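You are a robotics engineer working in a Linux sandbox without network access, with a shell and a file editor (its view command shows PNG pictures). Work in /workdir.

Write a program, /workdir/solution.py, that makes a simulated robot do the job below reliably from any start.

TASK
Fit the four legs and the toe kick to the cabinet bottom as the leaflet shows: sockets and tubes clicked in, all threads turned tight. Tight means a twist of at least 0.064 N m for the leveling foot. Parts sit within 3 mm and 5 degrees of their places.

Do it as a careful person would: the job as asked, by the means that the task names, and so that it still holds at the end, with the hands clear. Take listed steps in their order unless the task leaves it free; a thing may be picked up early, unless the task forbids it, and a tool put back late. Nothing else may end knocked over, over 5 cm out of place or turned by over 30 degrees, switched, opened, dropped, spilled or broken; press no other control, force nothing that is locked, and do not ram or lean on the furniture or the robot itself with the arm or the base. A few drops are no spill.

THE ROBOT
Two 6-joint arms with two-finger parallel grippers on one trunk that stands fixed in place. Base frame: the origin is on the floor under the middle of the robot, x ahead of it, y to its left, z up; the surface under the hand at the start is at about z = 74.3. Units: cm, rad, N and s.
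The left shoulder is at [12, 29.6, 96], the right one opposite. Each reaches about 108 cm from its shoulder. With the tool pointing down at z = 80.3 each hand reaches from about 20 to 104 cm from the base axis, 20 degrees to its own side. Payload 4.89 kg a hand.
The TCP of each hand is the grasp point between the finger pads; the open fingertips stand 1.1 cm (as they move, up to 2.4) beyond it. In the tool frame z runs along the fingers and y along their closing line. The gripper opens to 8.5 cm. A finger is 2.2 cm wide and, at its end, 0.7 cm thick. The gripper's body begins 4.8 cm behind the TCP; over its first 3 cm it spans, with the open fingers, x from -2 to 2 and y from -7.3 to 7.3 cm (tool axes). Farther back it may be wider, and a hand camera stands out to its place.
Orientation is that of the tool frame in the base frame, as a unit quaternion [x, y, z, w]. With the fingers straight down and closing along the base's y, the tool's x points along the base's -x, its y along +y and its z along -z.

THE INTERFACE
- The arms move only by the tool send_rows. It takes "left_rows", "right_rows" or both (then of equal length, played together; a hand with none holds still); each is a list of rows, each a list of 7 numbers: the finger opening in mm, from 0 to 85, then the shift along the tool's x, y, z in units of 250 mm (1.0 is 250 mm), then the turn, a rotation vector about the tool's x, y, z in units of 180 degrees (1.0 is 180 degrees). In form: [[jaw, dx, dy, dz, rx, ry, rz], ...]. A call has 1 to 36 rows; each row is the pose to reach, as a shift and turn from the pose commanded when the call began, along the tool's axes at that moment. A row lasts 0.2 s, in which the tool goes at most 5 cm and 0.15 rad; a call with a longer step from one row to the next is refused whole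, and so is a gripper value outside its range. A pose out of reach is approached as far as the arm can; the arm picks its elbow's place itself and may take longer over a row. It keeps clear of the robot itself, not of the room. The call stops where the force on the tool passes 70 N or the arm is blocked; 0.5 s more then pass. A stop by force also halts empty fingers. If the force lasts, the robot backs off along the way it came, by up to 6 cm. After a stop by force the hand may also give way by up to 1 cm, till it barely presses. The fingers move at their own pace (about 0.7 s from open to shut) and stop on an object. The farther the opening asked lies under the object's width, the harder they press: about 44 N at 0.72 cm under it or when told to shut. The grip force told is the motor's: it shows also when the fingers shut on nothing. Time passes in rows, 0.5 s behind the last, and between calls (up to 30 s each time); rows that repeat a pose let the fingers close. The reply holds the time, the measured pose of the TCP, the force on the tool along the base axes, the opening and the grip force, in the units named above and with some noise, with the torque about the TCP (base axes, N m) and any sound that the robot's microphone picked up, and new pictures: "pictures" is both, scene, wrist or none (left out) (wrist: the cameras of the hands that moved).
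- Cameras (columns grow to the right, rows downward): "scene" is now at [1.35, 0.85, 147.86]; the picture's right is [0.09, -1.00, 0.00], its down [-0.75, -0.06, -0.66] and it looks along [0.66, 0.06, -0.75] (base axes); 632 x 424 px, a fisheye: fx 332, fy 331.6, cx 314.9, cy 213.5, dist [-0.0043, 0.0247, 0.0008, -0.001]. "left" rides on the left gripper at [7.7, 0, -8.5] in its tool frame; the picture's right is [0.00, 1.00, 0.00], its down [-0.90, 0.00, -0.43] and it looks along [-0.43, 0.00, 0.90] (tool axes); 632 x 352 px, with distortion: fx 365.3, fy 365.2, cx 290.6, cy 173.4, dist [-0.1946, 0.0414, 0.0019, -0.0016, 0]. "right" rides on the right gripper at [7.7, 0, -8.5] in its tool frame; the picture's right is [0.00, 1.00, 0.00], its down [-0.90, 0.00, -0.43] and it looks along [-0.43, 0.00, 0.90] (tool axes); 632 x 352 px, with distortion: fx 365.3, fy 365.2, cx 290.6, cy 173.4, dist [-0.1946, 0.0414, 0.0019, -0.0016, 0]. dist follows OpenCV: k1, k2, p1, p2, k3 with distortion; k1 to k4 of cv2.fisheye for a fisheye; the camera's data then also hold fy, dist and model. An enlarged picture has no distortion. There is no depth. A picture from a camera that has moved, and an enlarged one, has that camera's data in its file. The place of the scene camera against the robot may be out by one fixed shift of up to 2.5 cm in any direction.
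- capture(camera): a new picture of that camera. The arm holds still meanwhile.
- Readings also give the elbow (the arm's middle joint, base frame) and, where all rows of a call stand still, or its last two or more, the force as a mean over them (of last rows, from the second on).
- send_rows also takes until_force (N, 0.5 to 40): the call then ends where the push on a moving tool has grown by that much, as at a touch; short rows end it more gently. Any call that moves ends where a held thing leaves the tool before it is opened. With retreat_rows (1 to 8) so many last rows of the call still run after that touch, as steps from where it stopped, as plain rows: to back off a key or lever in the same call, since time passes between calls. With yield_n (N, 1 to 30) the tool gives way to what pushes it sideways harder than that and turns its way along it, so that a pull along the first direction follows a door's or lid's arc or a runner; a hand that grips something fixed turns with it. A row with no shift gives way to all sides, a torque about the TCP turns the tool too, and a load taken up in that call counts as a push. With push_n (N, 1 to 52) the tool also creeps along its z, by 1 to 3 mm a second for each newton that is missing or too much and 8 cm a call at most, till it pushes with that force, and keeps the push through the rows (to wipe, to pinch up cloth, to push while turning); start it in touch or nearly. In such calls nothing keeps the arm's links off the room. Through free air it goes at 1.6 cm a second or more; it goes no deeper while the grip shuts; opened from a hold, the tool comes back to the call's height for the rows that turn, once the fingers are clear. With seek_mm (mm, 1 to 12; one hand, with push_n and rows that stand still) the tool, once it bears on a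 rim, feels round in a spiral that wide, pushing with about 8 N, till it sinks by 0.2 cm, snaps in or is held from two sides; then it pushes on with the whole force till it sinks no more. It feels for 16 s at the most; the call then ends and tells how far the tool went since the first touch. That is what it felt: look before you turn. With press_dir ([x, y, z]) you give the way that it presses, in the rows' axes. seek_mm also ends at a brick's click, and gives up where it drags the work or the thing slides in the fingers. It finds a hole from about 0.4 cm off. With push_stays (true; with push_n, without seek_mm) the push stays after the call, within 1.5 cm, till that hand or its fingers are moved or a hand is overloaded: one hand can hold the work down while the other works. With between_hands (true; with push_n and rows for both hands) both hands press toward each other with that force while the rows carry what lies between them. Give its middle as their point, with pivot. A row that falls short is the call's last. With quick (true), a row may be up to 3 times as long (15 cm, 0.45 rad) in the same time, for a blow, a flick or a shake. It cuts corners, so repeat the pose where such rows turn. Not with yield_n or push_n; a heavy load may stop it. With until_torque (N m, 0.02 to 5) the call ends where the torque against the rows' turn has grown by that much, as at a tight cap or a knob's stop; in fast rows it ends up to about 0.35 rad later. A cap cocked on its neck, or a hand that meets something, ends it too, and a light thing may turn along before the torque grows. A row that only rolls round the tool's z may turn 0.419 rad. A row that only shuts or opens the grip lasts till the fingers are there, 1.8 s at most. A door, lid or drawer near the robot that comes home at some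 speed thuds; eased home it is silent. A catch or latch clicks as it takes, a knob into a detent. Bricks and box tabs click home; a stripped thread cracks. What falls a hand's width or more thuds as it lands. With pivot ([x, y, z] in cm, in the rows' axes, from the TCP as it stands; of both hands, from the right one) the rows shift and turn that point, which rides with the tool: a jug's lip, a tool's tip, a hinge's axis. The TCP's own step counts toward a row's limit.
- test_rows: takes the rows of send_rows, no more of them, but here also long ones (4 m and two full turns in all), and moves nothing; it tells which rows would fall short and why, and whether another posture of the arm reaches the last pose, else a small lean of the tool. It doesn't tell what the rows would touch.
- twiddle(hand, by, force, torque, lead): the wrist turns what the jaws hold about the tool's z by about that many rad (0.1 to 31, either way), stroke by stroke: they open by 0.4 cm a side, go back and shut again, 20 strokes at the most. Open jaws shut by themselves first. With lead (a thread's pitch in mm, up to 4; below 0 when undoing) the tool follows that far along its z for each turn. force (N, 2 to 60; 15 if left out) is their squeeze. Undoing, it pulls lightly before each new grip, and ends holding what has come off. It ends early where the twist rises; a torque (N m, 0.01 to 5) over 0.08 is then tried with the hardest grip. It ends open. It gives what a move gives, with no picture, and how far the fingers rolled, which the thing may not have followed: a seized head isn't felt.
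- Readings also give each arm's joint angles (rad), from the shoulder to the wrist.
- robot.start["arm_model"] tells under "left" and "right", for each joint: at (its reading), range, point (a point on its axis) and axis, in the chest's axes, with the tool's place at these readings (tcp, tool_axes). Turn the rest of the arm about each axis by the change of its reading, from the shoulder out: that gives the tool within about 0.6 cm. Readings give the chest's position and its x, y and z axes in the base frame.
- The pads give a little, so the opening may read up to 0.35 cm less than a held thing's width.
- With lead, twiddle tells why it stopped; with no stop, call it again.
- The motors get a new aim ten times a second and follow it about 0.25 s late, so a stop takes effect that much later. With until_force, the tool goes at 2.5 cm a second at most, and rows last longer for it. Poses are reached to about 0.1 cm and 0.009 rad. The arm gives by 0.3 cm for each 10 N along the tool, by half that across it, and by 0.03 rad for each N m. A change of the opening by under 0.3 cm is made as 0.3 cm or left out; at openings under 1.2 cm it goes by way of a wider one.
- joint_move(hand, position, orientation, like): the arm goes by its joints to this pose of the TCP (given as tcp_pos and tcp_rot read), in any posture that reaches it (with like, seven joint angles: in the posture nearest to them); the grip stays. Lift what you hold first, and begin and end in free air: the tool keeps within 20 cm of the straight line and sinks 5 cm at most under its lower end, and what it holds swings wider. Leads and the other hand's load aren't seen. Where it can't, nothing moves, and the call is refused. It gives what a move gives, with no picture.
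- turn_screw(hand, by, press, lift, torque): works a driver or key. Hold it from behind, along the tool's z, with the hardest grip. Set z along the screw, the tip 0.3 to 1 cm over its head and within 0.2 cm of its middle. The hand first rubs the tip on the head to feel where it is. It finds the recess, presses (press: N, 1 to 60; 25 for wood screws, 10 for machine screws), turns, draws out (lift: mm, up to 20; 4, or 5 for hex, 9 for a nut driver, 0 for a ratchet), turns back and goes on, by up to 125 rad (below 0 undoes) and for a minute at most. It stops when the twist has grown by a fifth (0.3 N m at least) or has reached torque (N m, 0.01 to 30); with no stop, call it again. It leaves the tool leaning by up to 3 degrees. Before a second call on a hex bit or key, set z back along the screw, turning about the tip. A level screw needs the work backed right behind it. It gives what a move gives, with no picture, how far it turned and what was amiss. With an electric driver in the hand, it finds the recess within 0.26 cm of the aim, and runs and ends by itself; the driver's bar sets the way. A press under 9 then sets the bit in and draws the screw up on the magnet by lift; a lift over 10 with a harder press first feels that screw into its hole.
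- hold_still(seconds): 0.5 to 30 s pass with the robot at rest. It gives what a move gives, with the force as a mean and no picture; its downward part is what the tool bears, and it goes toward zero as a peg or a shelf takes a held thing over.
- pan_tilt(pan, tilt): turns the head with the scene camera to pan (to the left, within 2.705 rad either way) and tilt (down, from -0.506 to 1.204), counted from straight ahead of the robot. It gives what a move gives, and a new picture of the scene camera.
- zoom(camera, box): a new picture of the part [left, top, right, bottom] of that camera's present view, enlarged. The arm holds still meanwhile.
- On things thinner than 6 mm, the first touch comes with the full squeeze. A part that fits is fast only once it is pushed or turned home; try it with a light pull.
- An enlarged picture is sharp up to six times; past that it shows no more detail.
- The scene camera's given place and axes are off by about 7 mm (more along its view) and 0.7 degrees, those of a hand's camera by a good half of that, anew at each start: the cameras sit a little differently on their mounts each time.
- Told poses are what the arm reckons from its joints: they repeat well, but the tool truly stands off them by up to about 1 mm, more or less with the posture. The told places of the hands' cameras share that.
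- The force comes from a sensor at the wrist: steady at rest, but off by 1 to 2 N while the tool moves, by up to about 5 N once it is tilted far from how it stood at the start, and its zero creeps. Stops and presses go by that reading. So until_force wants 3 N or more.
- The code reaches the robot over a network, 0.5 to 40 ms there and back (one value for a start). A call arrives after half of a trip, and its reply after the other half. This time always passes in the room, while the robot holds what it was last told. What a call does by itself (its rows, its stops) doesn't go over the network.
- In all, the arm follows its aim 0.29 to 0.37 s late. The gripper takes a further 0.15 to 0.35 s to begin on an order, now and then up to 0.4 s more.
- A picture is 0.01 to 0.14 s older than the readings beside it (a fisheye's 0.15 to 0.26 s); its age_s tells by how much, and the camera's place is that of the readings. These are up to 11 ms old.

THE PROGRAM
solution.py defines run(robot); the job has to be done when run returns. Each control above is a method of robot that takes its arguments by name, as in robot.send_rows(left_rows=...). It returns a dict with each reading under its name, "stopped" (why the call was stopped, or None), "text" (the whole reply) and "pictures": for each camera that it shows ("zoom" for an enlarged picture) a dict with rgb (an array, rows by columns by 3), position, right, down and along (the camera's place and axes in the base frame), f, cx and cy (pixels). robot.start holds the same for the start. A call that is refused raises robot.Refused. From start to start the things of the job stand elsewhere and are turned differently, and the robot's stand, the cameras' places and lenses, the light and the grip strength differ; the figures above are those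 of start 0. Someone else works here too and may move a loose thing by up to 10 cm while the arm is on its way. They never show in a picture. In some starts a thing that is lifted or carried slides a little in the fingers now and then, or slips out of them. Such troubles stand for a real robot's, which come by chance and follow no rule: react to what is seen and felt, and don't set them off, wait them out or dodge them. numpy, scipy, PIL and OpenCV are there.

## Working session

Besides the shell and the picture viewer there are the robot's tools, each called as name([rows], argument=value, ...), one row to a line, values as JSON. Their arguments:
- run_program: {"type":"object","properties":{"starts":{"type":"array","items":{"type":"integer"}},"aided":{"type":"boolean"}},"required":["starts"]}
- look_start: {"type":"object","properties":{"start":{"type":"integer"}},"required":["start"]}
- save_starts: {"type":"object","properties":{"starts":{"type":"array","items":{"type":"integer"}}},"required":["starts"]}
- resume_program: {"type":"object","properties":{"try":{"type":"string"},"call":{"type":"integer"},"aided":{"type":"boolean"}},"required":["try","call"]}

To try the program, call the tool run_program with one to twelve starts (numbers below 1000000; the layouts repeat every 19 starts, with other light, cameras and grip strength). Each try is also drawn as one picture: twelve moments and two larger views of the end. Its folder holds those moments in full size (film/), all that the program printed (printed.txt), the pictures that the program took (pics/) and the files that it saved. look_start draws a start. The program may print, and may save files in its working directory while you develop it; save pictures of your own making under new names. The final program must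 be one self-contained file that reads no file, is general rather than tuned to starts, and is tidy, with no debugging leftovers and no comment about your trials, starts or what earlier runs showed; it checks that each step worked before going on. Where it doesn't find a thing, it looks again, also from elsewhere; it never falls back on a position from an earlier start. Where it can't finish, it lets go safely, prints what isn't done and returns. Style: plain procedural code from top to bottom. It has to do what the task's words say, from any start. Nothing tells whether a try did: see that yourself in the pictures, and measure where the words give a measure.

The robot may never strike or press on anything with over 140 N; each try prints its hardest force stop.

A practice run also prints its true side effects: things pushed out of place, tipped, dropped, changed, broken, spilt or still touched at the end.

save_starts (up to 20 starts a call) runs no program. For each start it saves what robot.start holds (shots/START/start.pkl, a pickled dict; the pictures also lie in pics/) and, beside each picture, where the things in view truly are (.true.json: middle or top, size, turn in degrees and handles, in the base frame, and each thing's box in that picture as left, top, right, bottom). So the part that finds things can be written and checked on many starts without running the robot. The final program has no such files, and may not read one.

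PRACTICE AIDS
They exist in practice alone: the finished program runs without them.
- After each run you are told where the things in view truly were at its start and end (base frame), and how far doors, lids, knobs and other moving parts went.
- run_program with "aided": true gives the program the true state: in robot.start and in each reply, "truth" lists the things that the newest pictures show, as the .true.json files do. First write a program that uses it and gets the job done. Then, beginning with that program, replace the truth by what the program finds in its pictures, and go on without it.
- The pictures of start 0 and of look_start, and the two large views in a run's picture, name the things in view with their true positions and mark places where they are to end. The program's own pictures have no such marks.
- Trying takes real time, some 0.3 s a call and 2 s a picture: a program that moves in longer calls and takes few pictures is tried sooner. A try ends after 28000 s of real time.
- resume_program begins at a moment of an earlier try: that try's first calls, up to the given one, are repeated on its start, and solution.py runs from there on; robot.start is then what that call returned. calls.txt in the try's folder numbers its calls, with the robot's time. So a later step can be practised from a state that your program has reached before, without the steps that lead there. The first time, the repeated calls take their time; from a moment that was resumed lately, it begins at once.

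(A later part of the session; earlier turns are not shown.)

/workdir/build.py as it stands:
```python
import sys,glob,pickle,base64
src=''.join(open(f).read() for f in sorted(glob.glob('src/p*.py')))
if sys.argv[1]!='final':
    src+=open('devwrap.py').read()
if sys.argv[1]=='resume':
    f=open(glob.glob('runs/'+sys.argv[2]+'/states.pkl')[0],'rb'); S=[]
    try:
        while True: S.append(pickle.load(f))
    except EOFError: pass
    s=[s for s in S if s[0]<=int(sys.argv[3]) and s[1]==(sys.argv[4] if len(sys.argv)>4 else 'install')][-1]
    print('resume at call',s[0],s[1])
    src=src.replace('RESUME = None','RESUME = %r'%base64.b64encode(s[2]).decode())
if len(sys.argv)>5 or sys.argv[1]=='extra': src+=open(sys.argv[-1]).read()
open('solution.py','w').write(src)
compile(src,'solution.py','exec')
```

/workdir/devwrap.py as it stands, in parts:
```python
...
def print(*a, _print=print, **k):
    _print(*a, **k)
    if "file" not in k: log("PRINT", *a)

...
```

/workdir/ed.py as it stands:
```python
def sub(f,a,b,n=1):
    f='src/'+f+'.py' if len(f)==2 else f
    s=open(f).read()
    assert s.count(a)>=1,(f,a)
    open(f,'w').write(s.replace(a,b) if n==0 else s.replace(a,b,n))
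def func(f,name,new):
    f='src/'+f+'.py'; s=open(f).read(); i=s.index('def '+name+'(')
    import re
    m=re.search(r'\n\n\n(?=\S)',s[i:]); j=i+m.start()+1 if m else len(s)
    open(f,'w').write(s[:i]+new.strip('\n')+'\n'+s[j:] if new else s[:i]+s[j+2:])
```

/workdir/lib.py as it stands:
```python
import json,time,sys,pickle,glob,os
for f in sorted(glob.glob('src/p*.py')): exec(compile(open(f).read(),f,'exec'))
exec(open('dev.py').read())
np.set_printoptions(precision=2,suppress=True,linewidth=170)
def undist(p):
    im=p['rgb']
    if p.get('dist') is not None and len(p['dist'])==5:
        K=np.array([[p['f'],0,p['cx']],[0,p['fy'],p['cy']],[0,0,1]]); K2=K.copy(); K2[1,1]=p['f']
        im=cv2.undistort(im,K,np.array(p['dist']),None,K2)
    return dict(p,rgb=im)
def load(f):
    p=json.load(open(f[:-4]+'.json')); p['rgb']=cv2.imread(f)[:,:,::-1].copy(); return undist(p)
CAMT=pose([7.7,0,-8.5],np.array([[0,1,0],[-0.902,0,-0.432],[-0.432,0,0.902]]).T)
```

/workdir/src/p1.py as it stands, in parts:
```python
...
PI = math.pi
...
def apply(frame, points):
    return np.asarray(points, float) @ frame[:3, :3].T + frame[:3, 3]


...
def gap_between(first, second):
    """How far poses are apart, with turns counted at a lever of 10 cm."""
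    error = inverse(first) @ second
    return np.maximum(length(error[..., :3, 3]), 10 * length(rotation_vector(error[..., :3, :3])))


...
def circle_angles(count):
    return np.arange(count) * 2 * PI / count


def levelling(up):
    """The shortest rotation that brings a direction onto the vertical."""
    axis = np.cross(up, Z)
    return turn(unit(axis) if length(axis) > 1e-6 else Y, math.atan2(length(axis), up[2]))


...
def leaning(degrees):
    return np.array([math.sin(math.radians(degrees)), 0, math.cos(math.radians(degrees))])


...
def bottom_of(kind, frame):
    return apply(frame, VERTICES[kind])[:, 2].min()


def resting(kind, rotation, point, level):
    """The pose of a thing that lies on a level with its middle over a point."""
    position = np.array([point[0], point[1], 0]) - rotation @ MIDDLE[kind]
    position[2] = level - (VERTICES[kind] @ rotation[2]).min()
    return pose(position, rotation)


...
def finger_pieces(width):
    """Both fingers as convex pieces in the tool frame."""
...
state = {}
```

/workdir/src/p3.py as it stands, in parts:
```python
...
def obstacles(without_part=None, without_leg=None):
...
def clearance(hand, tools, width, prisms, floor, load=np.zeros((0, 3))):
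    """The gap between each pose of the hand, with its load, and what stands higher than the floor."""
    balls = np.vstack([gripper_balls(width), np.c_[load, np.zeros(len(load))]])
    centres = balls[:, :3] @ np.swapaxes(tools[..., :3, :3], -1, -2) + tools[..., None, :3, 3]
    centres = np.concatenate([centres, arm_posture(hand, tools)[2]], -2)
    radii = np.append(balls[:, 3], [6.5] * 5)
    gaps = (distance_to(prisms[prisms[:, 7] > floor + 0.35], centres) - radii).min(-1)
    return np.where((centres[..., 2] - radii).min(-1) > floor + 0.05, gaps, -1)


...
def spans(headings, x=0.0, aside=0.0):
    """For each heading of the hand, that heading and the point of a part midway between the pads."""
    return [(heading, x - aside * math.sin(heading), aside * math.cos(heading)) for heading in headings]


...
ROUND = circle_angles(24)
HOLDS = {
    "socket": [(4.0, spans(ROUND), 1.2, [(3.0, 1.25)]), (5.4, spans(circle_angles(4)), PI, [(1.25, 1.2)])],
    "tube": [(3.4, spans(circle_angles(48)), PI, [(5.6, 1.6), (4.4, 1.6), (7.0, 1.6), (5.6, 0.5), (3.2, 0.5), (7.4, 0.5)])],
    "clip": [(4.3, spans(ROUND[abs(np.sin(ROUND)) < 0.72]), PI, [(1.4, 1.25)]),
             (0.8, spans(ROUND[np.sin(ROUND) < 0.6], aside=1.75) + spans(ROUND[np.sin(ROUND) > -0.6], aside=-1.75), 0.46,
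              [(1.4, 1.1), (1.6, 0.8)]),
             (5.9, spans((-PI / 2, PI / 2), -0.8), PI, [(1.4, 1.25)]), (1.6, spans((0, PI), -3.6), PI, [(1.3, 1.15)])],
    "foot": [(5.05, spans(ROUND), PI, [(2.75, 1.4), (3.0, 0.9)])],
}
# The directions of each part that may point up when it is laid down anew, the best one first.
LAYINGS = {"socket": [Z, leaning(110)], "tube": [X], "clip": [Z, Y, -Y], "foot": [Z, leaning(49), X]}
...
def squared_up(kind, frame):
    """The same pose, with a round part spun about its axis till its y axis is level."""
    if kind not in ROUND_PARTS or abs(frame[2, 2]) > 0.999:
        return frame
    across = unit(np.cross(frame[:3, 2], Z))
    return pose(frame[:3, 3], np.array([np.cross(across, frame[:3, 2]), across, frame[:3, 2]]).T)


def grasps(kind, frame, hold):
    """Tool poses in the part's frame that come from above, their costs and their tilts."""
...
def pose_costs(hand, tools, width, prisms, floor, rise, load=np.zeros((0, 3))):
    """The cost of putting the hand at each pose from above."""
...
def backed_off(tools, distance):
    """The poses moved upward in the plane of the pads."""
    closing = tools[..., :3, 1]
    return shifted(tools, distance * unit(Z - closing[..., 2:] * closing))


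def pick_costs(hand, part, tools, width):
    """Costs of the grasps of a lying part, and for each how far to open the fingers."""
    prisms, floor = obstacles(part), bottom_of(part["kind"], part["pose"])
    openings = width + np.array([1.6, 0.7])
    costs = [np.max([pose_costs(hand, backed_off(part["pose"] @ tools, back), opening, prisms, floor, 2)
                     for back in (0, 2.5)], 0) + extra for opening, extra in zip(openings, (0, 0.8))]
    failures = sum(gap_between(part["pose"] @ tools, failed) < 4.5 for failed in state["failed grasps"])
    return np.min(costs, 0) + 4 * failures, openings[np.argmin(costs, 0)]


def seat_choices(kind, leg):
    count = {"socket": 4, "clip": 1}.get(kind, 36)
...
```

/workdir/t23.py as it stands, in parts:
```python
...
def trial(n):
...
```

```bash
cd /workdir && python3 - <<'E'
from ed import *
s=open('src/p3.py').read()
i=s.index('HOLDS = {'); j=s.index('# The directions of each part that may point up')
s=s[:i]+'''HOLDS = {
    "socket": [(4.0, spans(ROUND), 1.2, [(3.2, 1.2)]), (5.4, spans(circle_angles(4)), PI, [(1.25, 0.85)])],
    "tube": [(3.4, spans(circle_angles(48)), PI, [(5.6, 1.35), (4.4, 1.35), (7.0, 1.35), (5.6, 0.5), (3.2, 0.5), (7.4, 0.5)])],
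    "clip": [(4.3, spans(ROUND[abs(np.sin(ROUND)) < 0.72]), PI, [(1.5, 1.15)]),
             (0.8, spans(ROUND[np.sin(ROUND) < 0.6], aside=1.75) + spans(ROUND[np.sin(ROUND) > -0.6], aside=-1.75), 0.46,
              [(1.5, 1.1), (1.6, 0.8)]),
             (5.9, spans((-PI / 2, PI / 2), -0.8), PI, [(1.5, 1.15)])],
    "foot": [(5.05, spans(ROUND), PI, [(2.75, 1.4), (3.0, 0.9)])],
}
'''+s[j:]
open('src/p3.py','w').write(s)
func('p3','pick_costs','''
def pick_costs(hand, part, tools, width):
    """Costs of the grasps of a lying part, and for each how far to open the fingers."""
    prisms, floor, goals = obstacles(part), bottom_of(part["kind"], part["pose"]), part["pose"] @ tools
    openings = width + np.array([1.6, 0.7])
    shut = pose_costs(hand, goals, width, prisms, floor, 2)
    costs = [np.max([shut] + [pose_costs(hand, backed_off(goals, back), opening, prisms, floor, 2) for back in (0, 2.5)], 0) + extra
             for opening, extra in zip(openings, (0, 0.8))]
    failures = sum(gap_between(goals, failed) < 4.5 for failed in state["failed grasps"])
    return np.min(costs, 0) + 4 * failures, openings[np.argmin(costs, 0)]
''')
sub('p3','> floor + 0.05, gaps, -1)','> floor + 0.15, gaps, -1)')
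E
export OMP_NUM_THREADS=1 OPENBLAS_NUM_THREADS=1; python3 - <<'E'
exec(open('/workdir/t23.py').read().split("if __name__")[0])
for n in (15,32,39,60,71,183,289): trial(n)
# lowest fingertip corner over the table for the usual grasps
for kind,up in (('socket',Z),('tube',X),('clip',Z),('foot',leaning(49))):
    F=squared_up(kind,resting(kind,levelling(up),[0,0],0)); tools,c,t=grasps(kind,F,HOLDS[kind][0]); w=HOLDS[kind][0][0]
    low=np.array([apply(F@T,np.vstack(finger_pieces(w)))[:,2].min() for T in tools])
    print(kind,[(round(float(t[i]),2),round(float(low[i]),2)) for i in np.argsort(c)[:400:40]])
E
python3 build.py dev; (nohup nice -n 19 python3 t23.py 320 440 > tmp/pl_c.txt 2>&1 &)
```

```text
15 [81.5 11. ]  25s
32 [81.5 -4. ]  NONE:tube[21 14]t90 18s
39 [81.5  6. ]  24s
60 [61.5  1. ]  12s
71 [81.5  1. ]  NONE:tube[20  4]t90 5s
183 [81.5 16. ]  clip[ 21 -17]t0:14/w5.9 44s
289 [76.5 16. ]  clip[ 16 -22]t0:8/w0.8 7s
socket [(0.0, 2.0), (0.15, 2.0), (-0.3, 2.0), (0.45, 2.0), (-0.45, 2.0), (-0.6, 2.0), (0.75, 2.0), (0.9, 2.0), (-1.05, 2.0)]
tube [(-1.5, 0.35), (-1.95, 0.35), (-0.9, 0.35), (-0.6, 0.57), (-1.2, 0.06), (-0.6, 0.57), (-1.8, 0.08), (-2.25, 0.05), (-1.35, 0.08), (-0.75, 0.05)]
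clip [(0.0, 0.35), (0.15, 0.35), (0.45, 0.35), (0.6, 0.35), (0.9, 0.35), (1.05, 0.35)]
foot [(-0.9, 1.0), (0.9, 1.62), (0.17, 1.37), (1.5, 0.36), (0.17, 0.35), (0.2, 0.93), (0.15, 0.77), (1.35, -0.13), (-0.15, -0.17), (0.3, 0.5)]
```

```bash
cd /workdir && pkill -f t23.py; python3 - <<'E'
from ed import *
sub('p3','> floor + 0.15, gaps, -1)','> floor + 0.05, gaps, -1)')
sub('p3','shut = pose_costs(hand, goals, width, prisms, floor, 2)','shut = pose_costs(hand, goals, width, prisms, floor + 0.15, 2)')
E
export OMP_NUM_THREADS=1 OPENBLAS_NUM_THREADS=1; python3 - <<'E'
exec(open('/workdir/t23.py').read().split("if __name__")[0])
for n in (32,71): trial(n)
E
python3 build.py dev; (nohup nice -n 19 python3 t23.py 320 440 > tmp/pl_c.txt 2>&1 &)
```

```text
32 [81.5 -4. ]  NONE:tube[21 14]t90 18s
71 [81.5  1. ]  NONE:tube[20  4]t90 6s
```

run_program(starts=[1,9,15,16,18,26], aided=true)

```text
start 1: the program ran to its end; ended at 1476 s after 500 calls; force stops 0; side effects: lg kick on the floor; picture: runs/021_start1/film.png
truly, at the start (base frame, cm): toe kick clip middle [60.3, -34.5, 75.2], turned 168.0 degrees; toe kick clip middle [74.0, -38.9, 75.2], turned -94.0 degrees; toe kick board middle [81.4, -21.5, 79.5], turned -90.0 degrees; leg socket middle [67.0, 34.5, 75.8], turned 85.0 degrees; leg tube middle [51.8, 22.3, 75.7], turned 145.0 degrees; leveling foot middle [52.9, -3.2, 75.7], turned 10.0 degrees; leg socket middle [55.9, 48.2, 75.8], turned 15.0 degrees; leg tube middle [78.7, 44.4, 75.7], turned -78.0 degrees; leveling foot middle [56.2, -25.6, 75.7], turned -8.0 degrees; leg socket middle [64.3, 46.9, 75.8], turned 82.0 degrees; leg tube middle [65.5, 62.5, 75.7], turned -177.0 degrees; leveling foot middle [90.7, -16.3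, 75.7], turned 30.0 degrees; leg socket middle [78.4, 57.1, 75.8], turned -162.0 degrees; leg tube middle [93.7, 47.8, 75.7], turned -165.0 degrees; leveling foot middle [75.0, -11.6, 75.7], turned -1.0 degrees; cabinet bottom panel middle [71.5, 11.0, 75.2], turned -90.0 degrees
truly, at the end (base frame, cm): toe kick clip middle [65.7, 21.0, 79.9], turned -95.0 degrees; toe kick clip middle [65.3, 1.4, 79.9], turned -91.0 degrees; toe kick board middle [12.5, -50.8, 1.1], turned 94.0 degrees; leg socket middle [66.1, 1.4, 77.0], turned 88.0 degrees; leg tube middle [81.1, 20.6, 81.2], turned -149.0 degrees; leveling foot middle [80.5, 1.0, 85.3], turned -158.0 degrees; leg socket middle [66.7, 21.0, 77.0], turned -2.0 degrees; leg tube middle [80.5, 1.0, 81.2], turned 148.0 degrees; leveling foot middle [66.7, 21.0, 85.3], turned -128.0 degrees; leg socket middle [80.5, 1.0, 77.0], turned -2.0 degrees; leg tube middle [66.1, 1.4, 81.2], turned 145.0 degrees; leveling foot middle [66.1, 1.4, 85.3], turned -127.0 degrees; leg socket middle [81.1, 20.6, 77.0], turned 178.0 degrees; leg tube middle [66.7, 21.0, 81.2], turned -179.0 degrees; leveling foot middle [81.1, 20.6, 85.3], turned -160.0 degrees
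Trouble: the left arm was stopped: stopped in row 14 (left hand): the held thing left the tool; the commanded pose is now the measured one
Trouble: the socket slipped from the grip
Trouble: the fingers missed the socket
Trouble: the toe kick is not seen where it should be
Trouble: the toe kick is not seen where it should be
Trouble: the toe kick is not seen where it should be
Trouble: the toe kick is not seen where it should be
Trouble: the toe kick is not seen where it should be
Trouble: the board slipped from the grip
Giving up, since a step failed six times. Not done: toe kick.
END calls 500 time 1476.0 cpu 96 fitted 14

start 9: the program ran to its end; ended at 1161 s after 349 calls; force stops 0; side effects: none; picture: runs/021_start9/film.png
truly, at the start (base frame, cm): toe kick clip middle [65.8, -23.9, 75.2], turned 88.0 degrees; toe kick clip middle [68.6, -35.1, 75.2], turned 24.0 degrees; toe kick board middle [91.4, -16.5, 79.5], turned -90.0 degrees; leg socket middle [67.6, 63.5, 75.8], turned 99.0 degrees; leg tube middle [67.0, 40.1, 75.7], turned -10.0 degrees; leveling foot middle [69.4, -7.4, 76.7], turned -90.0 degrees; leg socket middle [69.6, 53.1, 75.8], turned -96.0 degrees; leg tube middle [77.1, 66.1, 75.7], turned -159.0 degrees; leveling foot middle [78.2, -22.7, 75.7], turned -76.0 degrees; leg socket middle [88.3, 52.4, 75.8], turned 164.0 degrees; leg tube middle [80.4, 39.6, 75.7], turned 107.0 degrees; leveling foot middle [61.8, 1.2, 75.7], turned 71.0 degrees; leg socket middle [103.1, 38.6, 75.8], turned 91.0 degrees; leg tube middle [105.6, 55.6, 75.7], turned 83.0 degrees; leveling foot middle [83.9, -10.6, 75.7], turned 64.0 degrees; cabinet bottom panel middle [81.5, 16.0, 75.2], turned -90.0 degrees
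truly, at the end (base frame, cm): toe kick clip middle [75.4, 26.2, 79.9], turned -94.0 degrees; toe kick clip middle [74.4, 6.6, 79.9], turned -93.0 degrees; toe kick board middle [71.6, 16.7, 81.1], turned -93.0 degrees; leg socket middle [75.3, 6.7, 77.0], turned 87.0 degrees; leg tube middle [89.7, 6.0, 81.2], turned 158.0 degrees; leveling foot middle [76.3, 26.2, 85.3], turned 120.0 degrees; leg socket middle [89.7, 6.0, 77.0], turned -93.0 degrees; leg tube middle [75.3, 6.7, 81.2], turned 150.0 degrees; leveling foot middle [75.3, 6.7, 85.3], turned 118.0 degrees; leg socket middle [90.6, 25.5, 77.0], turned 177.0 degrees; leg tube middle [90.6, 25.5, 81.2], turned 174.0 degrees; leveling foot middle [90.6, 25.5, 85.3], turned -80.0 degrees; leg socket middle [76.3, 26.2, 77.0], turned 87.0 degrees; leg tube middle [76.3, 26.2, 81.2], turned -159.0 degrees; leveling foot middle [89.7, 6.0, 85.3], turned -116.0 degrees
The legs and the toe kick are fitted.
END calls 349 time 1161.4 cpu 93 fitted 14

start 15: the program ran to its end; ended at 1141 s after 341 calls; force stops 0; side effects: none; picture: runs/021_start15/film.png
truly, at the start (base frame, cm): toe kick clip middle [67.2, -47.1, 75.2], turned -68.0 degrees; toe kick clip middle [49.7, -39.1, 75.2], turned 44.0 degrees; toe kick board middle [76.4, -26.5, 79.5], turned -90.0 degrees; leg socket middle [68.2, 35.4, 75.8], turned 71.0 degrees; leg tube middle [73.6, 46.0, 75.7], turned 58.0 degrees; leveling foot middle [49.3, -18.7, 75.7], turned 80.0 degrees; leg socket middle [48.1, 30.6, 75.8], turned 0.0 degrees; leg tube middle [56.3, 32.1, 75.7], turned -148.0 degrees; leveling foot middle [59.3, -33.9, 75.7], turned -127.0 degrees; leg socket middle [84.5, 57.3, 75.8], turned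 132.0 degrees; leg tube middle [73.1, 27.6, 75.7], turned 170.0 degrees; leveling foot middle [70.3, -17.0, 75.7], turned -161.0 degrees; leg socket middle [83.5, 39.2, 75.8], turned 173.0 degrees; leg tube middle [52.5, 45.4, 75.7], turned -142.0 degrees; leveling foot middle [69.4, -26.0, 75.7], turned -23.0 degrees; cabinet bottom panel middle [66.5, 6.0, 75.2], turned -90.0 degrees
truly, at the end (base frame, cm): toe kick clip middle [60.1, -4.1, 79.9], turned -90.0 degrees; toe kick clip middle [60.3, 15.5, 79.9], turned -91.0 degrees; toe kick board middle [56.9, 5.8, 81.1], turned -91.0 degrees; leg socket middle [75.7, 15.3, 77.0], turned 89.0 degrees; leg tube middle [75.4, -4.3, 81.2], turned 154.0 degrees; leveling foot middle [75.7, 15.3, 85.3], turned -67.0 degrees; leg socket middle [61.3, 15.5, 77.0], turned -1.0 degrees; leg tube middle [61.3, 15.5, 81.2], turned 159.0 degrees; leveling foot middle [61.3, 15.5, 85.3], turned 106.0 degrees; leg socket middle [61.0, -4.1, 77.0], turned 89.0 degrees; leg tube middle [61.0, -4.1, 81.2], turned 144.0 degrees; leveling foot middle [61.0, -4.1, 85.3], turned 35.0 degrees; leg socket middle [75.4, -4.3, 77.0], turned 89.0 degrees; leg tube middle [75.7, 15.3, 81.2], turned 148.0 degrees; leveling foot middle [75.4, -4.3, 85.3], turned -176.0 degrees
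Trouble: the socket slipped from the grip
The legs and the toe kick are fitted.
END calls 341 time 1141.0 cpu 44 fitted 14

start 16: the program ran to its end; ended at 1255 s after 389 calls; force stops 0; side effects: none; picture: runs/021_start16/film.png
truly, at the start (base frame, cm): toe kick clip middle [56.7, -22.6, 75.2], turned 86.0 degrees; toe kick clip middle [72.4, -19.9, 75.2], turned 149.0 degrees; toe kick board middle [81.4, -16.5, 79.5], turned -90.0 degrees; leg socket middle [90.6, 35.5, 75.8], turned 174.0 degrees; leg tube middle [91.9, 15.3, 75.7], turned -86.0 degrees; leveling foot middle [72.4, -6.4, 75.7], turned -42.0 degrees; leg socket middle [86.9, 45.7, 75.8], turned 43.0 degrees; leg tube middle [76.2, 41.9, 75.7], turned 102.0 degrees; leveling foot middle [59.8, -35.7, 75.7], turned 8.0 degrees; leg socket middle [89.5, 63.1, 75.8], turned 135.0 degrees; leg tube middle [57.5, 48.2, 75.7], turned -128.0 degrees; leveling foot middle [92.3, -10.5, 75.7], turned 86.0 degrees; leg socket middle [61.4, 59.1, 75.8], turned 113.0 degrees; leg tube middle [68.1, 40.0, 75.7], turned -52.0 degrees; leveling foot middle [92.5, 0.8, 75.7], turned 121.0 degrees; cabinet bottom panel middle [71.5, 16.0, 75.2], turned -90.0 degrees
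truly, at the end (base frame, cm): toe kick clip middle [65.2, 6.3, 79.9], turned -90.0 degrees; toe kick clip middle [65.5, 25.9, 79.9], turned -91.0 degrees; toe kick board middle [62.0, 16.1, 81.1], turned -91.0 degrees; leg socket middle [66.3, 25.9, 77.0], turned 180.0 degrees; leg tube middle [66.3, 25.9, 81.2], turned -106.0 degrees; leveling foot middle [80.7, 25.7, 85.3], turned 140.0 degrees; leg socket middle [80.7, 25.7, 77.0], turned -1.0 degrees; leg tube middle [80.7, 25.7, 81.2], turned 173.0 degrees; leveling foot middle [80.4, 6.1, 85.3], turned -135.0 degrees; leg socket middle [66.0, 6.3, 77.0], turned 89.0 degrees; leg tube middle [80.4, 6.1, 81.2], turned 165.0 degrees; leveling foot middle [66.0, 6.3, 85.3], turned -74.0 degrees; leg socket middle [80.4, 6.1, 77.0], turned 89.0 degrees; leg tube middle [66.0, 6.3, 81.2], turned 154.0 degrees; leveling foot middle [66.3, 25.9, 85.3], turned -63.0 degrees
Trouble: the socket slipped from the grip
The legs and the toe kick are fitted.
END calls 389 time 1254.6 cpu 54 fitted 14

start 18: the program ran to its end; ended at 1131 s after 356 calls; force stops 0; side effects: none; picture: runs/021_start18/film.png
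truly, at the start (base frame, cm): toe kick clip middle [50.4, -40.8, 75.2], turned 19.0 degrees; toe kick clip middle [69.7, -32.4, 75.2], turned 12.0 degrees; toe kick board middle [76.4, -21.5, 79.5], turned -90.0 degrees; leg socket middle [67.5, 32.5, 75.8], turned -154.0 degrees; leg tube middle [79.8, 35.1, 75.7], turned -15.0 degrees; leveling foot middle [59.3, -8.1, 75.7], turned 74.0 degrees; leg socket middle [67.6, 45.2, 75.8], turned 3.0 degrees; leg tube middle [47.2, 41.2, 75.7], turned 123.0 degrees; leveling foot middle [54.4, -20.6, 76.7], turned -90.0 degrees; leg socket middle [86.9, 59.0, 75.8], turned 148.0 degrees; leg tube middle [57.6, 41.7, 75.7], turned 135.0 degrees; leveling foot middle [69.7, -24.5, 75.7], turned -11.0 degrees; leg socket middle [56.6, 55.5, 75.8], turned -1.0 degrees; leg tube middle [90.3, 45.4, 75.7], turned 8.0 degrees; leveling foot middle [83.3, -18.6, 75.7], turned 6.0 degrees; cabinet bottom panel middle [66.5, 11.0, 75.2], turned -90.0 degrees
truly, at the end (base frame, cm): toe kick clip middle [59.5, 1.9, 79.9], turned -94.0 degrees; toe kick clip middle [60.7, 21.4, 79.9], turned -94.0 degrees; toe kick board middle [56.8, 11.9, 81.1], turned -94.0 degrees; leg socket middle [61.6, 21.4, 77.0], turned 177.0 degrees; leg tube middle [76.0, 20.5, 81.2], turned 172.0 degrees; leveling foot middle [76.0, 20.5, 85.3], turned -147.0 degrees; leg socket middle [74.8, 1.0, 77.0], turned -3.0 degrees; leg tube middle [74.8, 1.0, 81.2], turned 159.0 degrees; leveling foot middle [60.4, 1.9, 85.3], turned 110.0 degrees; leg socket middle [60.4, 1.9, 77.0], turned 86.0 degrees; leg tube middle [60.4, 1.9, 81.2], turned 140.0 degrees; leveling foot middle [74.8, 1.0, 85.3], turned -171.0 degrees; leg socket middle [76.0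, 20.5, 77.0], turned -3.0 degrees; leg tube middle [61.6, 21.4, 81.2], turned -154.0 degrees; leveling foot middle [61.6, 21.4, 85.3], turned 154.0 degrees
Trouble: the socket slipped from the grip
Trouble: the fingers missed the clip
The legs and the toe kick are fitted.
END calls 356 time 1131.4 cpu 59 fitted 14

start 26: the program ran to its end; ended at 753 s after 293 calls; force stops 0; side effects: none; picture: runs/021_start26/film.png
truly, at the start (base frame, cm): toe kick clip middle [76.8, -46.0, 75.2], turned 175.0 degrees; toe kick clip middle [85.5, -34.1, 75.2], turned -164.0 degrees; toe kick board middle [91.4, -31.5, 79.5], turned -90.0 degrees; leg socket middle [73.9, 22.9, 75.8], turned 50.0 degrees; leg tube middle [85.5, 30.5, 75.7], turned 17.0 degrees; leveling foot middle [63.8, -20.6, 75.7], turned -30.0 degrees; leg socket middle [75.2, 31.9, 75.8], turned -105.0 degrees; leg tube middle [84.7, 22.9, 75.7], turned -157.0 degrees; leveling foot middle [85.2, -26.0, 75.7], turned -164.0 degrees; leg socket middle [85.7, 39.6, 75.8], turned -27.0 degrees; leg tube middle [104.6, 23.2, 75.7], turned 119.0 degrees; leveling foot middle [71.0, -18.0, 75.7], turned -175.0 degrees; leg socket middle [100.6, 47.8, 75.8], turned 168.0 degrees; leg tube middle [68.9, 44.2, 75.7], turned -128.0 degrees; leveling foot middle [64.3, -35.9, 76.5], turned 138.0 degrees; cabinet bottom panel middle [81.5, 1.0, 75.2], turned -90.0 degrees
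truly, at the end (base frame, cm): toe kick clip middle [74.4, -8.3, 79.9], turned -95.0 degrees; toe kick clip middle [75.8, 11.2, 79.9], turned -95.0 degrees; toe kick board middle [91.4, -31.5, 79.5], turned -90.0 degrees; leg socket middle [76.7, 11.1, 77.0], turned -4.0 degrees; leg tube middle [89.7, -9.4, 81.2], turned 155.0 degrees; leveling foot middle [89.7, -9.4, 85.3], turned 161.0 degrees; leg socket middle [89.7, -9.4, 77.0], turned 176.0 degrees; leg tube middle [91.1, 10.1, 81.2], turned 151.0 degrees; leveling foot middle [85.2, -26.0, 75.7], turned -164.0 degrees; leg socket middle [91.1, 10.1, 77.0], turned -94.0 degrees; leg tube middle [76.7, 11.1, 81.2], turned -143.0 degrees; leveling foot middle [71.0, -18.0, 75.7], turned -175.0 degrees; leg socket middle [75.3, -8.4, 77.0], turned 86.0 degrees; leg tube middle [75.3, -8.4, 81.2], turned 130.0 degrees; leveling foot middle [64.3, -35.9, 76.5], turned 138.0 degrees
Trouble: the foot doesn't come tight
Trouble: a foot is on its leg but not home
Trouble: a foot is on its leg but not home
Trouble: a foot is on its leg but not home
Trouble: a foot is on its leg but not home
Trouble: a foot is on its leg but not home
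Giving up, since a step failed six times. Not done: foot, foot, foot, foot, toe kick.
END calls 293 time 735.7 cpu 54 fitted 11
```

```bash
cd /workdir && ls && wc -l src/*.py && ls runs 2>/dev/null | tail -20; cat show.sh; cat tmp/pl_c.txt | tail -30
```

```text
base0.py
build.py
cal0.py
cal1.py
dev.py
devwrap.py
e1.py
e2.py
e3.py
e4.py
e5.py
e6.py
e7.py
ed.py
lib.py
lib6.py
mont.py
ov.py
pics
rep.py
runs
shots
show.sh
solution.py
src
st.py
st2.py
start0
t1.py
t10.py
t11.py
t12.py
t13.py
t14.py
t15.py
t16.py
t17.py
t18.py
t19.py
t2.py
t20.py
t21.py
t22.py
t23.py
t24.py
t3.py
t4.py
t5.py
t6.py
t7.py
t8.py
t9.py
tmp
v1.py
v2.py
v3.py
x1.py
x2.py
  209 src/p1.py
  424 src/p2.py
  316 src/p3.py
  346 src/p4.py
  248 src/p5.py
  130 src/p6.py
   86 src/p7.py
 1759 total
016_start7
017_start0
019_start0
019_start10
019_start12
019_start13
019_start4
019_start6
020_start11
020_start13
020_start14
020_start2
020_start5
020_start8
021_start1
021_start15
021_start16
021_start18
021_start26
021_start9
#!/bin/bash
# usage: show.sh run from to
grep -v "  saw\|push_n': \(12\|25\)" runs/$1/dev.txt | sed -e 's/send_rows//' -e "s/stopped in row [0-9]* ([a-z]* hand): //" -e "s/the force on the tool changed by as much as was asked.*/TOUCH/" -e "s/the [a-z]* tool went since the first touch/went/" -e "s/, 'press_dir': ''//" -e "s/it sank and bears again, or is held from two sides/SANK/" -e 's/  */ /g' | awk -v a=$2 -v b=$3 '{n=substr($1,2)+0; if(n>=a&&n<=b) print}' | cut -c1-210
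410 [66.5  6. ]  3s
411 [66.5 -4. ]  7s
412 [81.5 11. ]  19s
413 [66.5 -4. ]  7s
414 [81.5  6. ]  30s
415 [66.5 11. ]  4s
416 [76.5 -4. ]  5s
417 [61.5 16. ]  2s
418 [71.5  1. ]  4s
419 [76.5 16. ]  6s
420 [76.5 11. ]  5s
421 [61.5 -4. ]  3s
422 [66.5 11. ]  5s
423 [71.5  6. ]  9s
424 [66.5 11. ]  9s
425 [66.5 -4. ]  3s
426 [61.5  6. ]  6s
427 [81.5  6. ]  30s
428 [66.5 11. ]  10s
429 [61.5  6. ]  6s
430 [61.5 11. ]  3s
431 [76.5 -4. ]  8s
432 [76.5 11. ]  clip[ 15 -31]t0:7/w0.8 5s
433 [66.5  1. ]  9s
434 [81.5  1. ]  6s
435 [76.5 11. ]  8s
436 [81.5  1. ]  6s
437 [71.5  1. ]  5s
438 [81.5 16. ]  25s
439 [71.5 16. ]  3s
```

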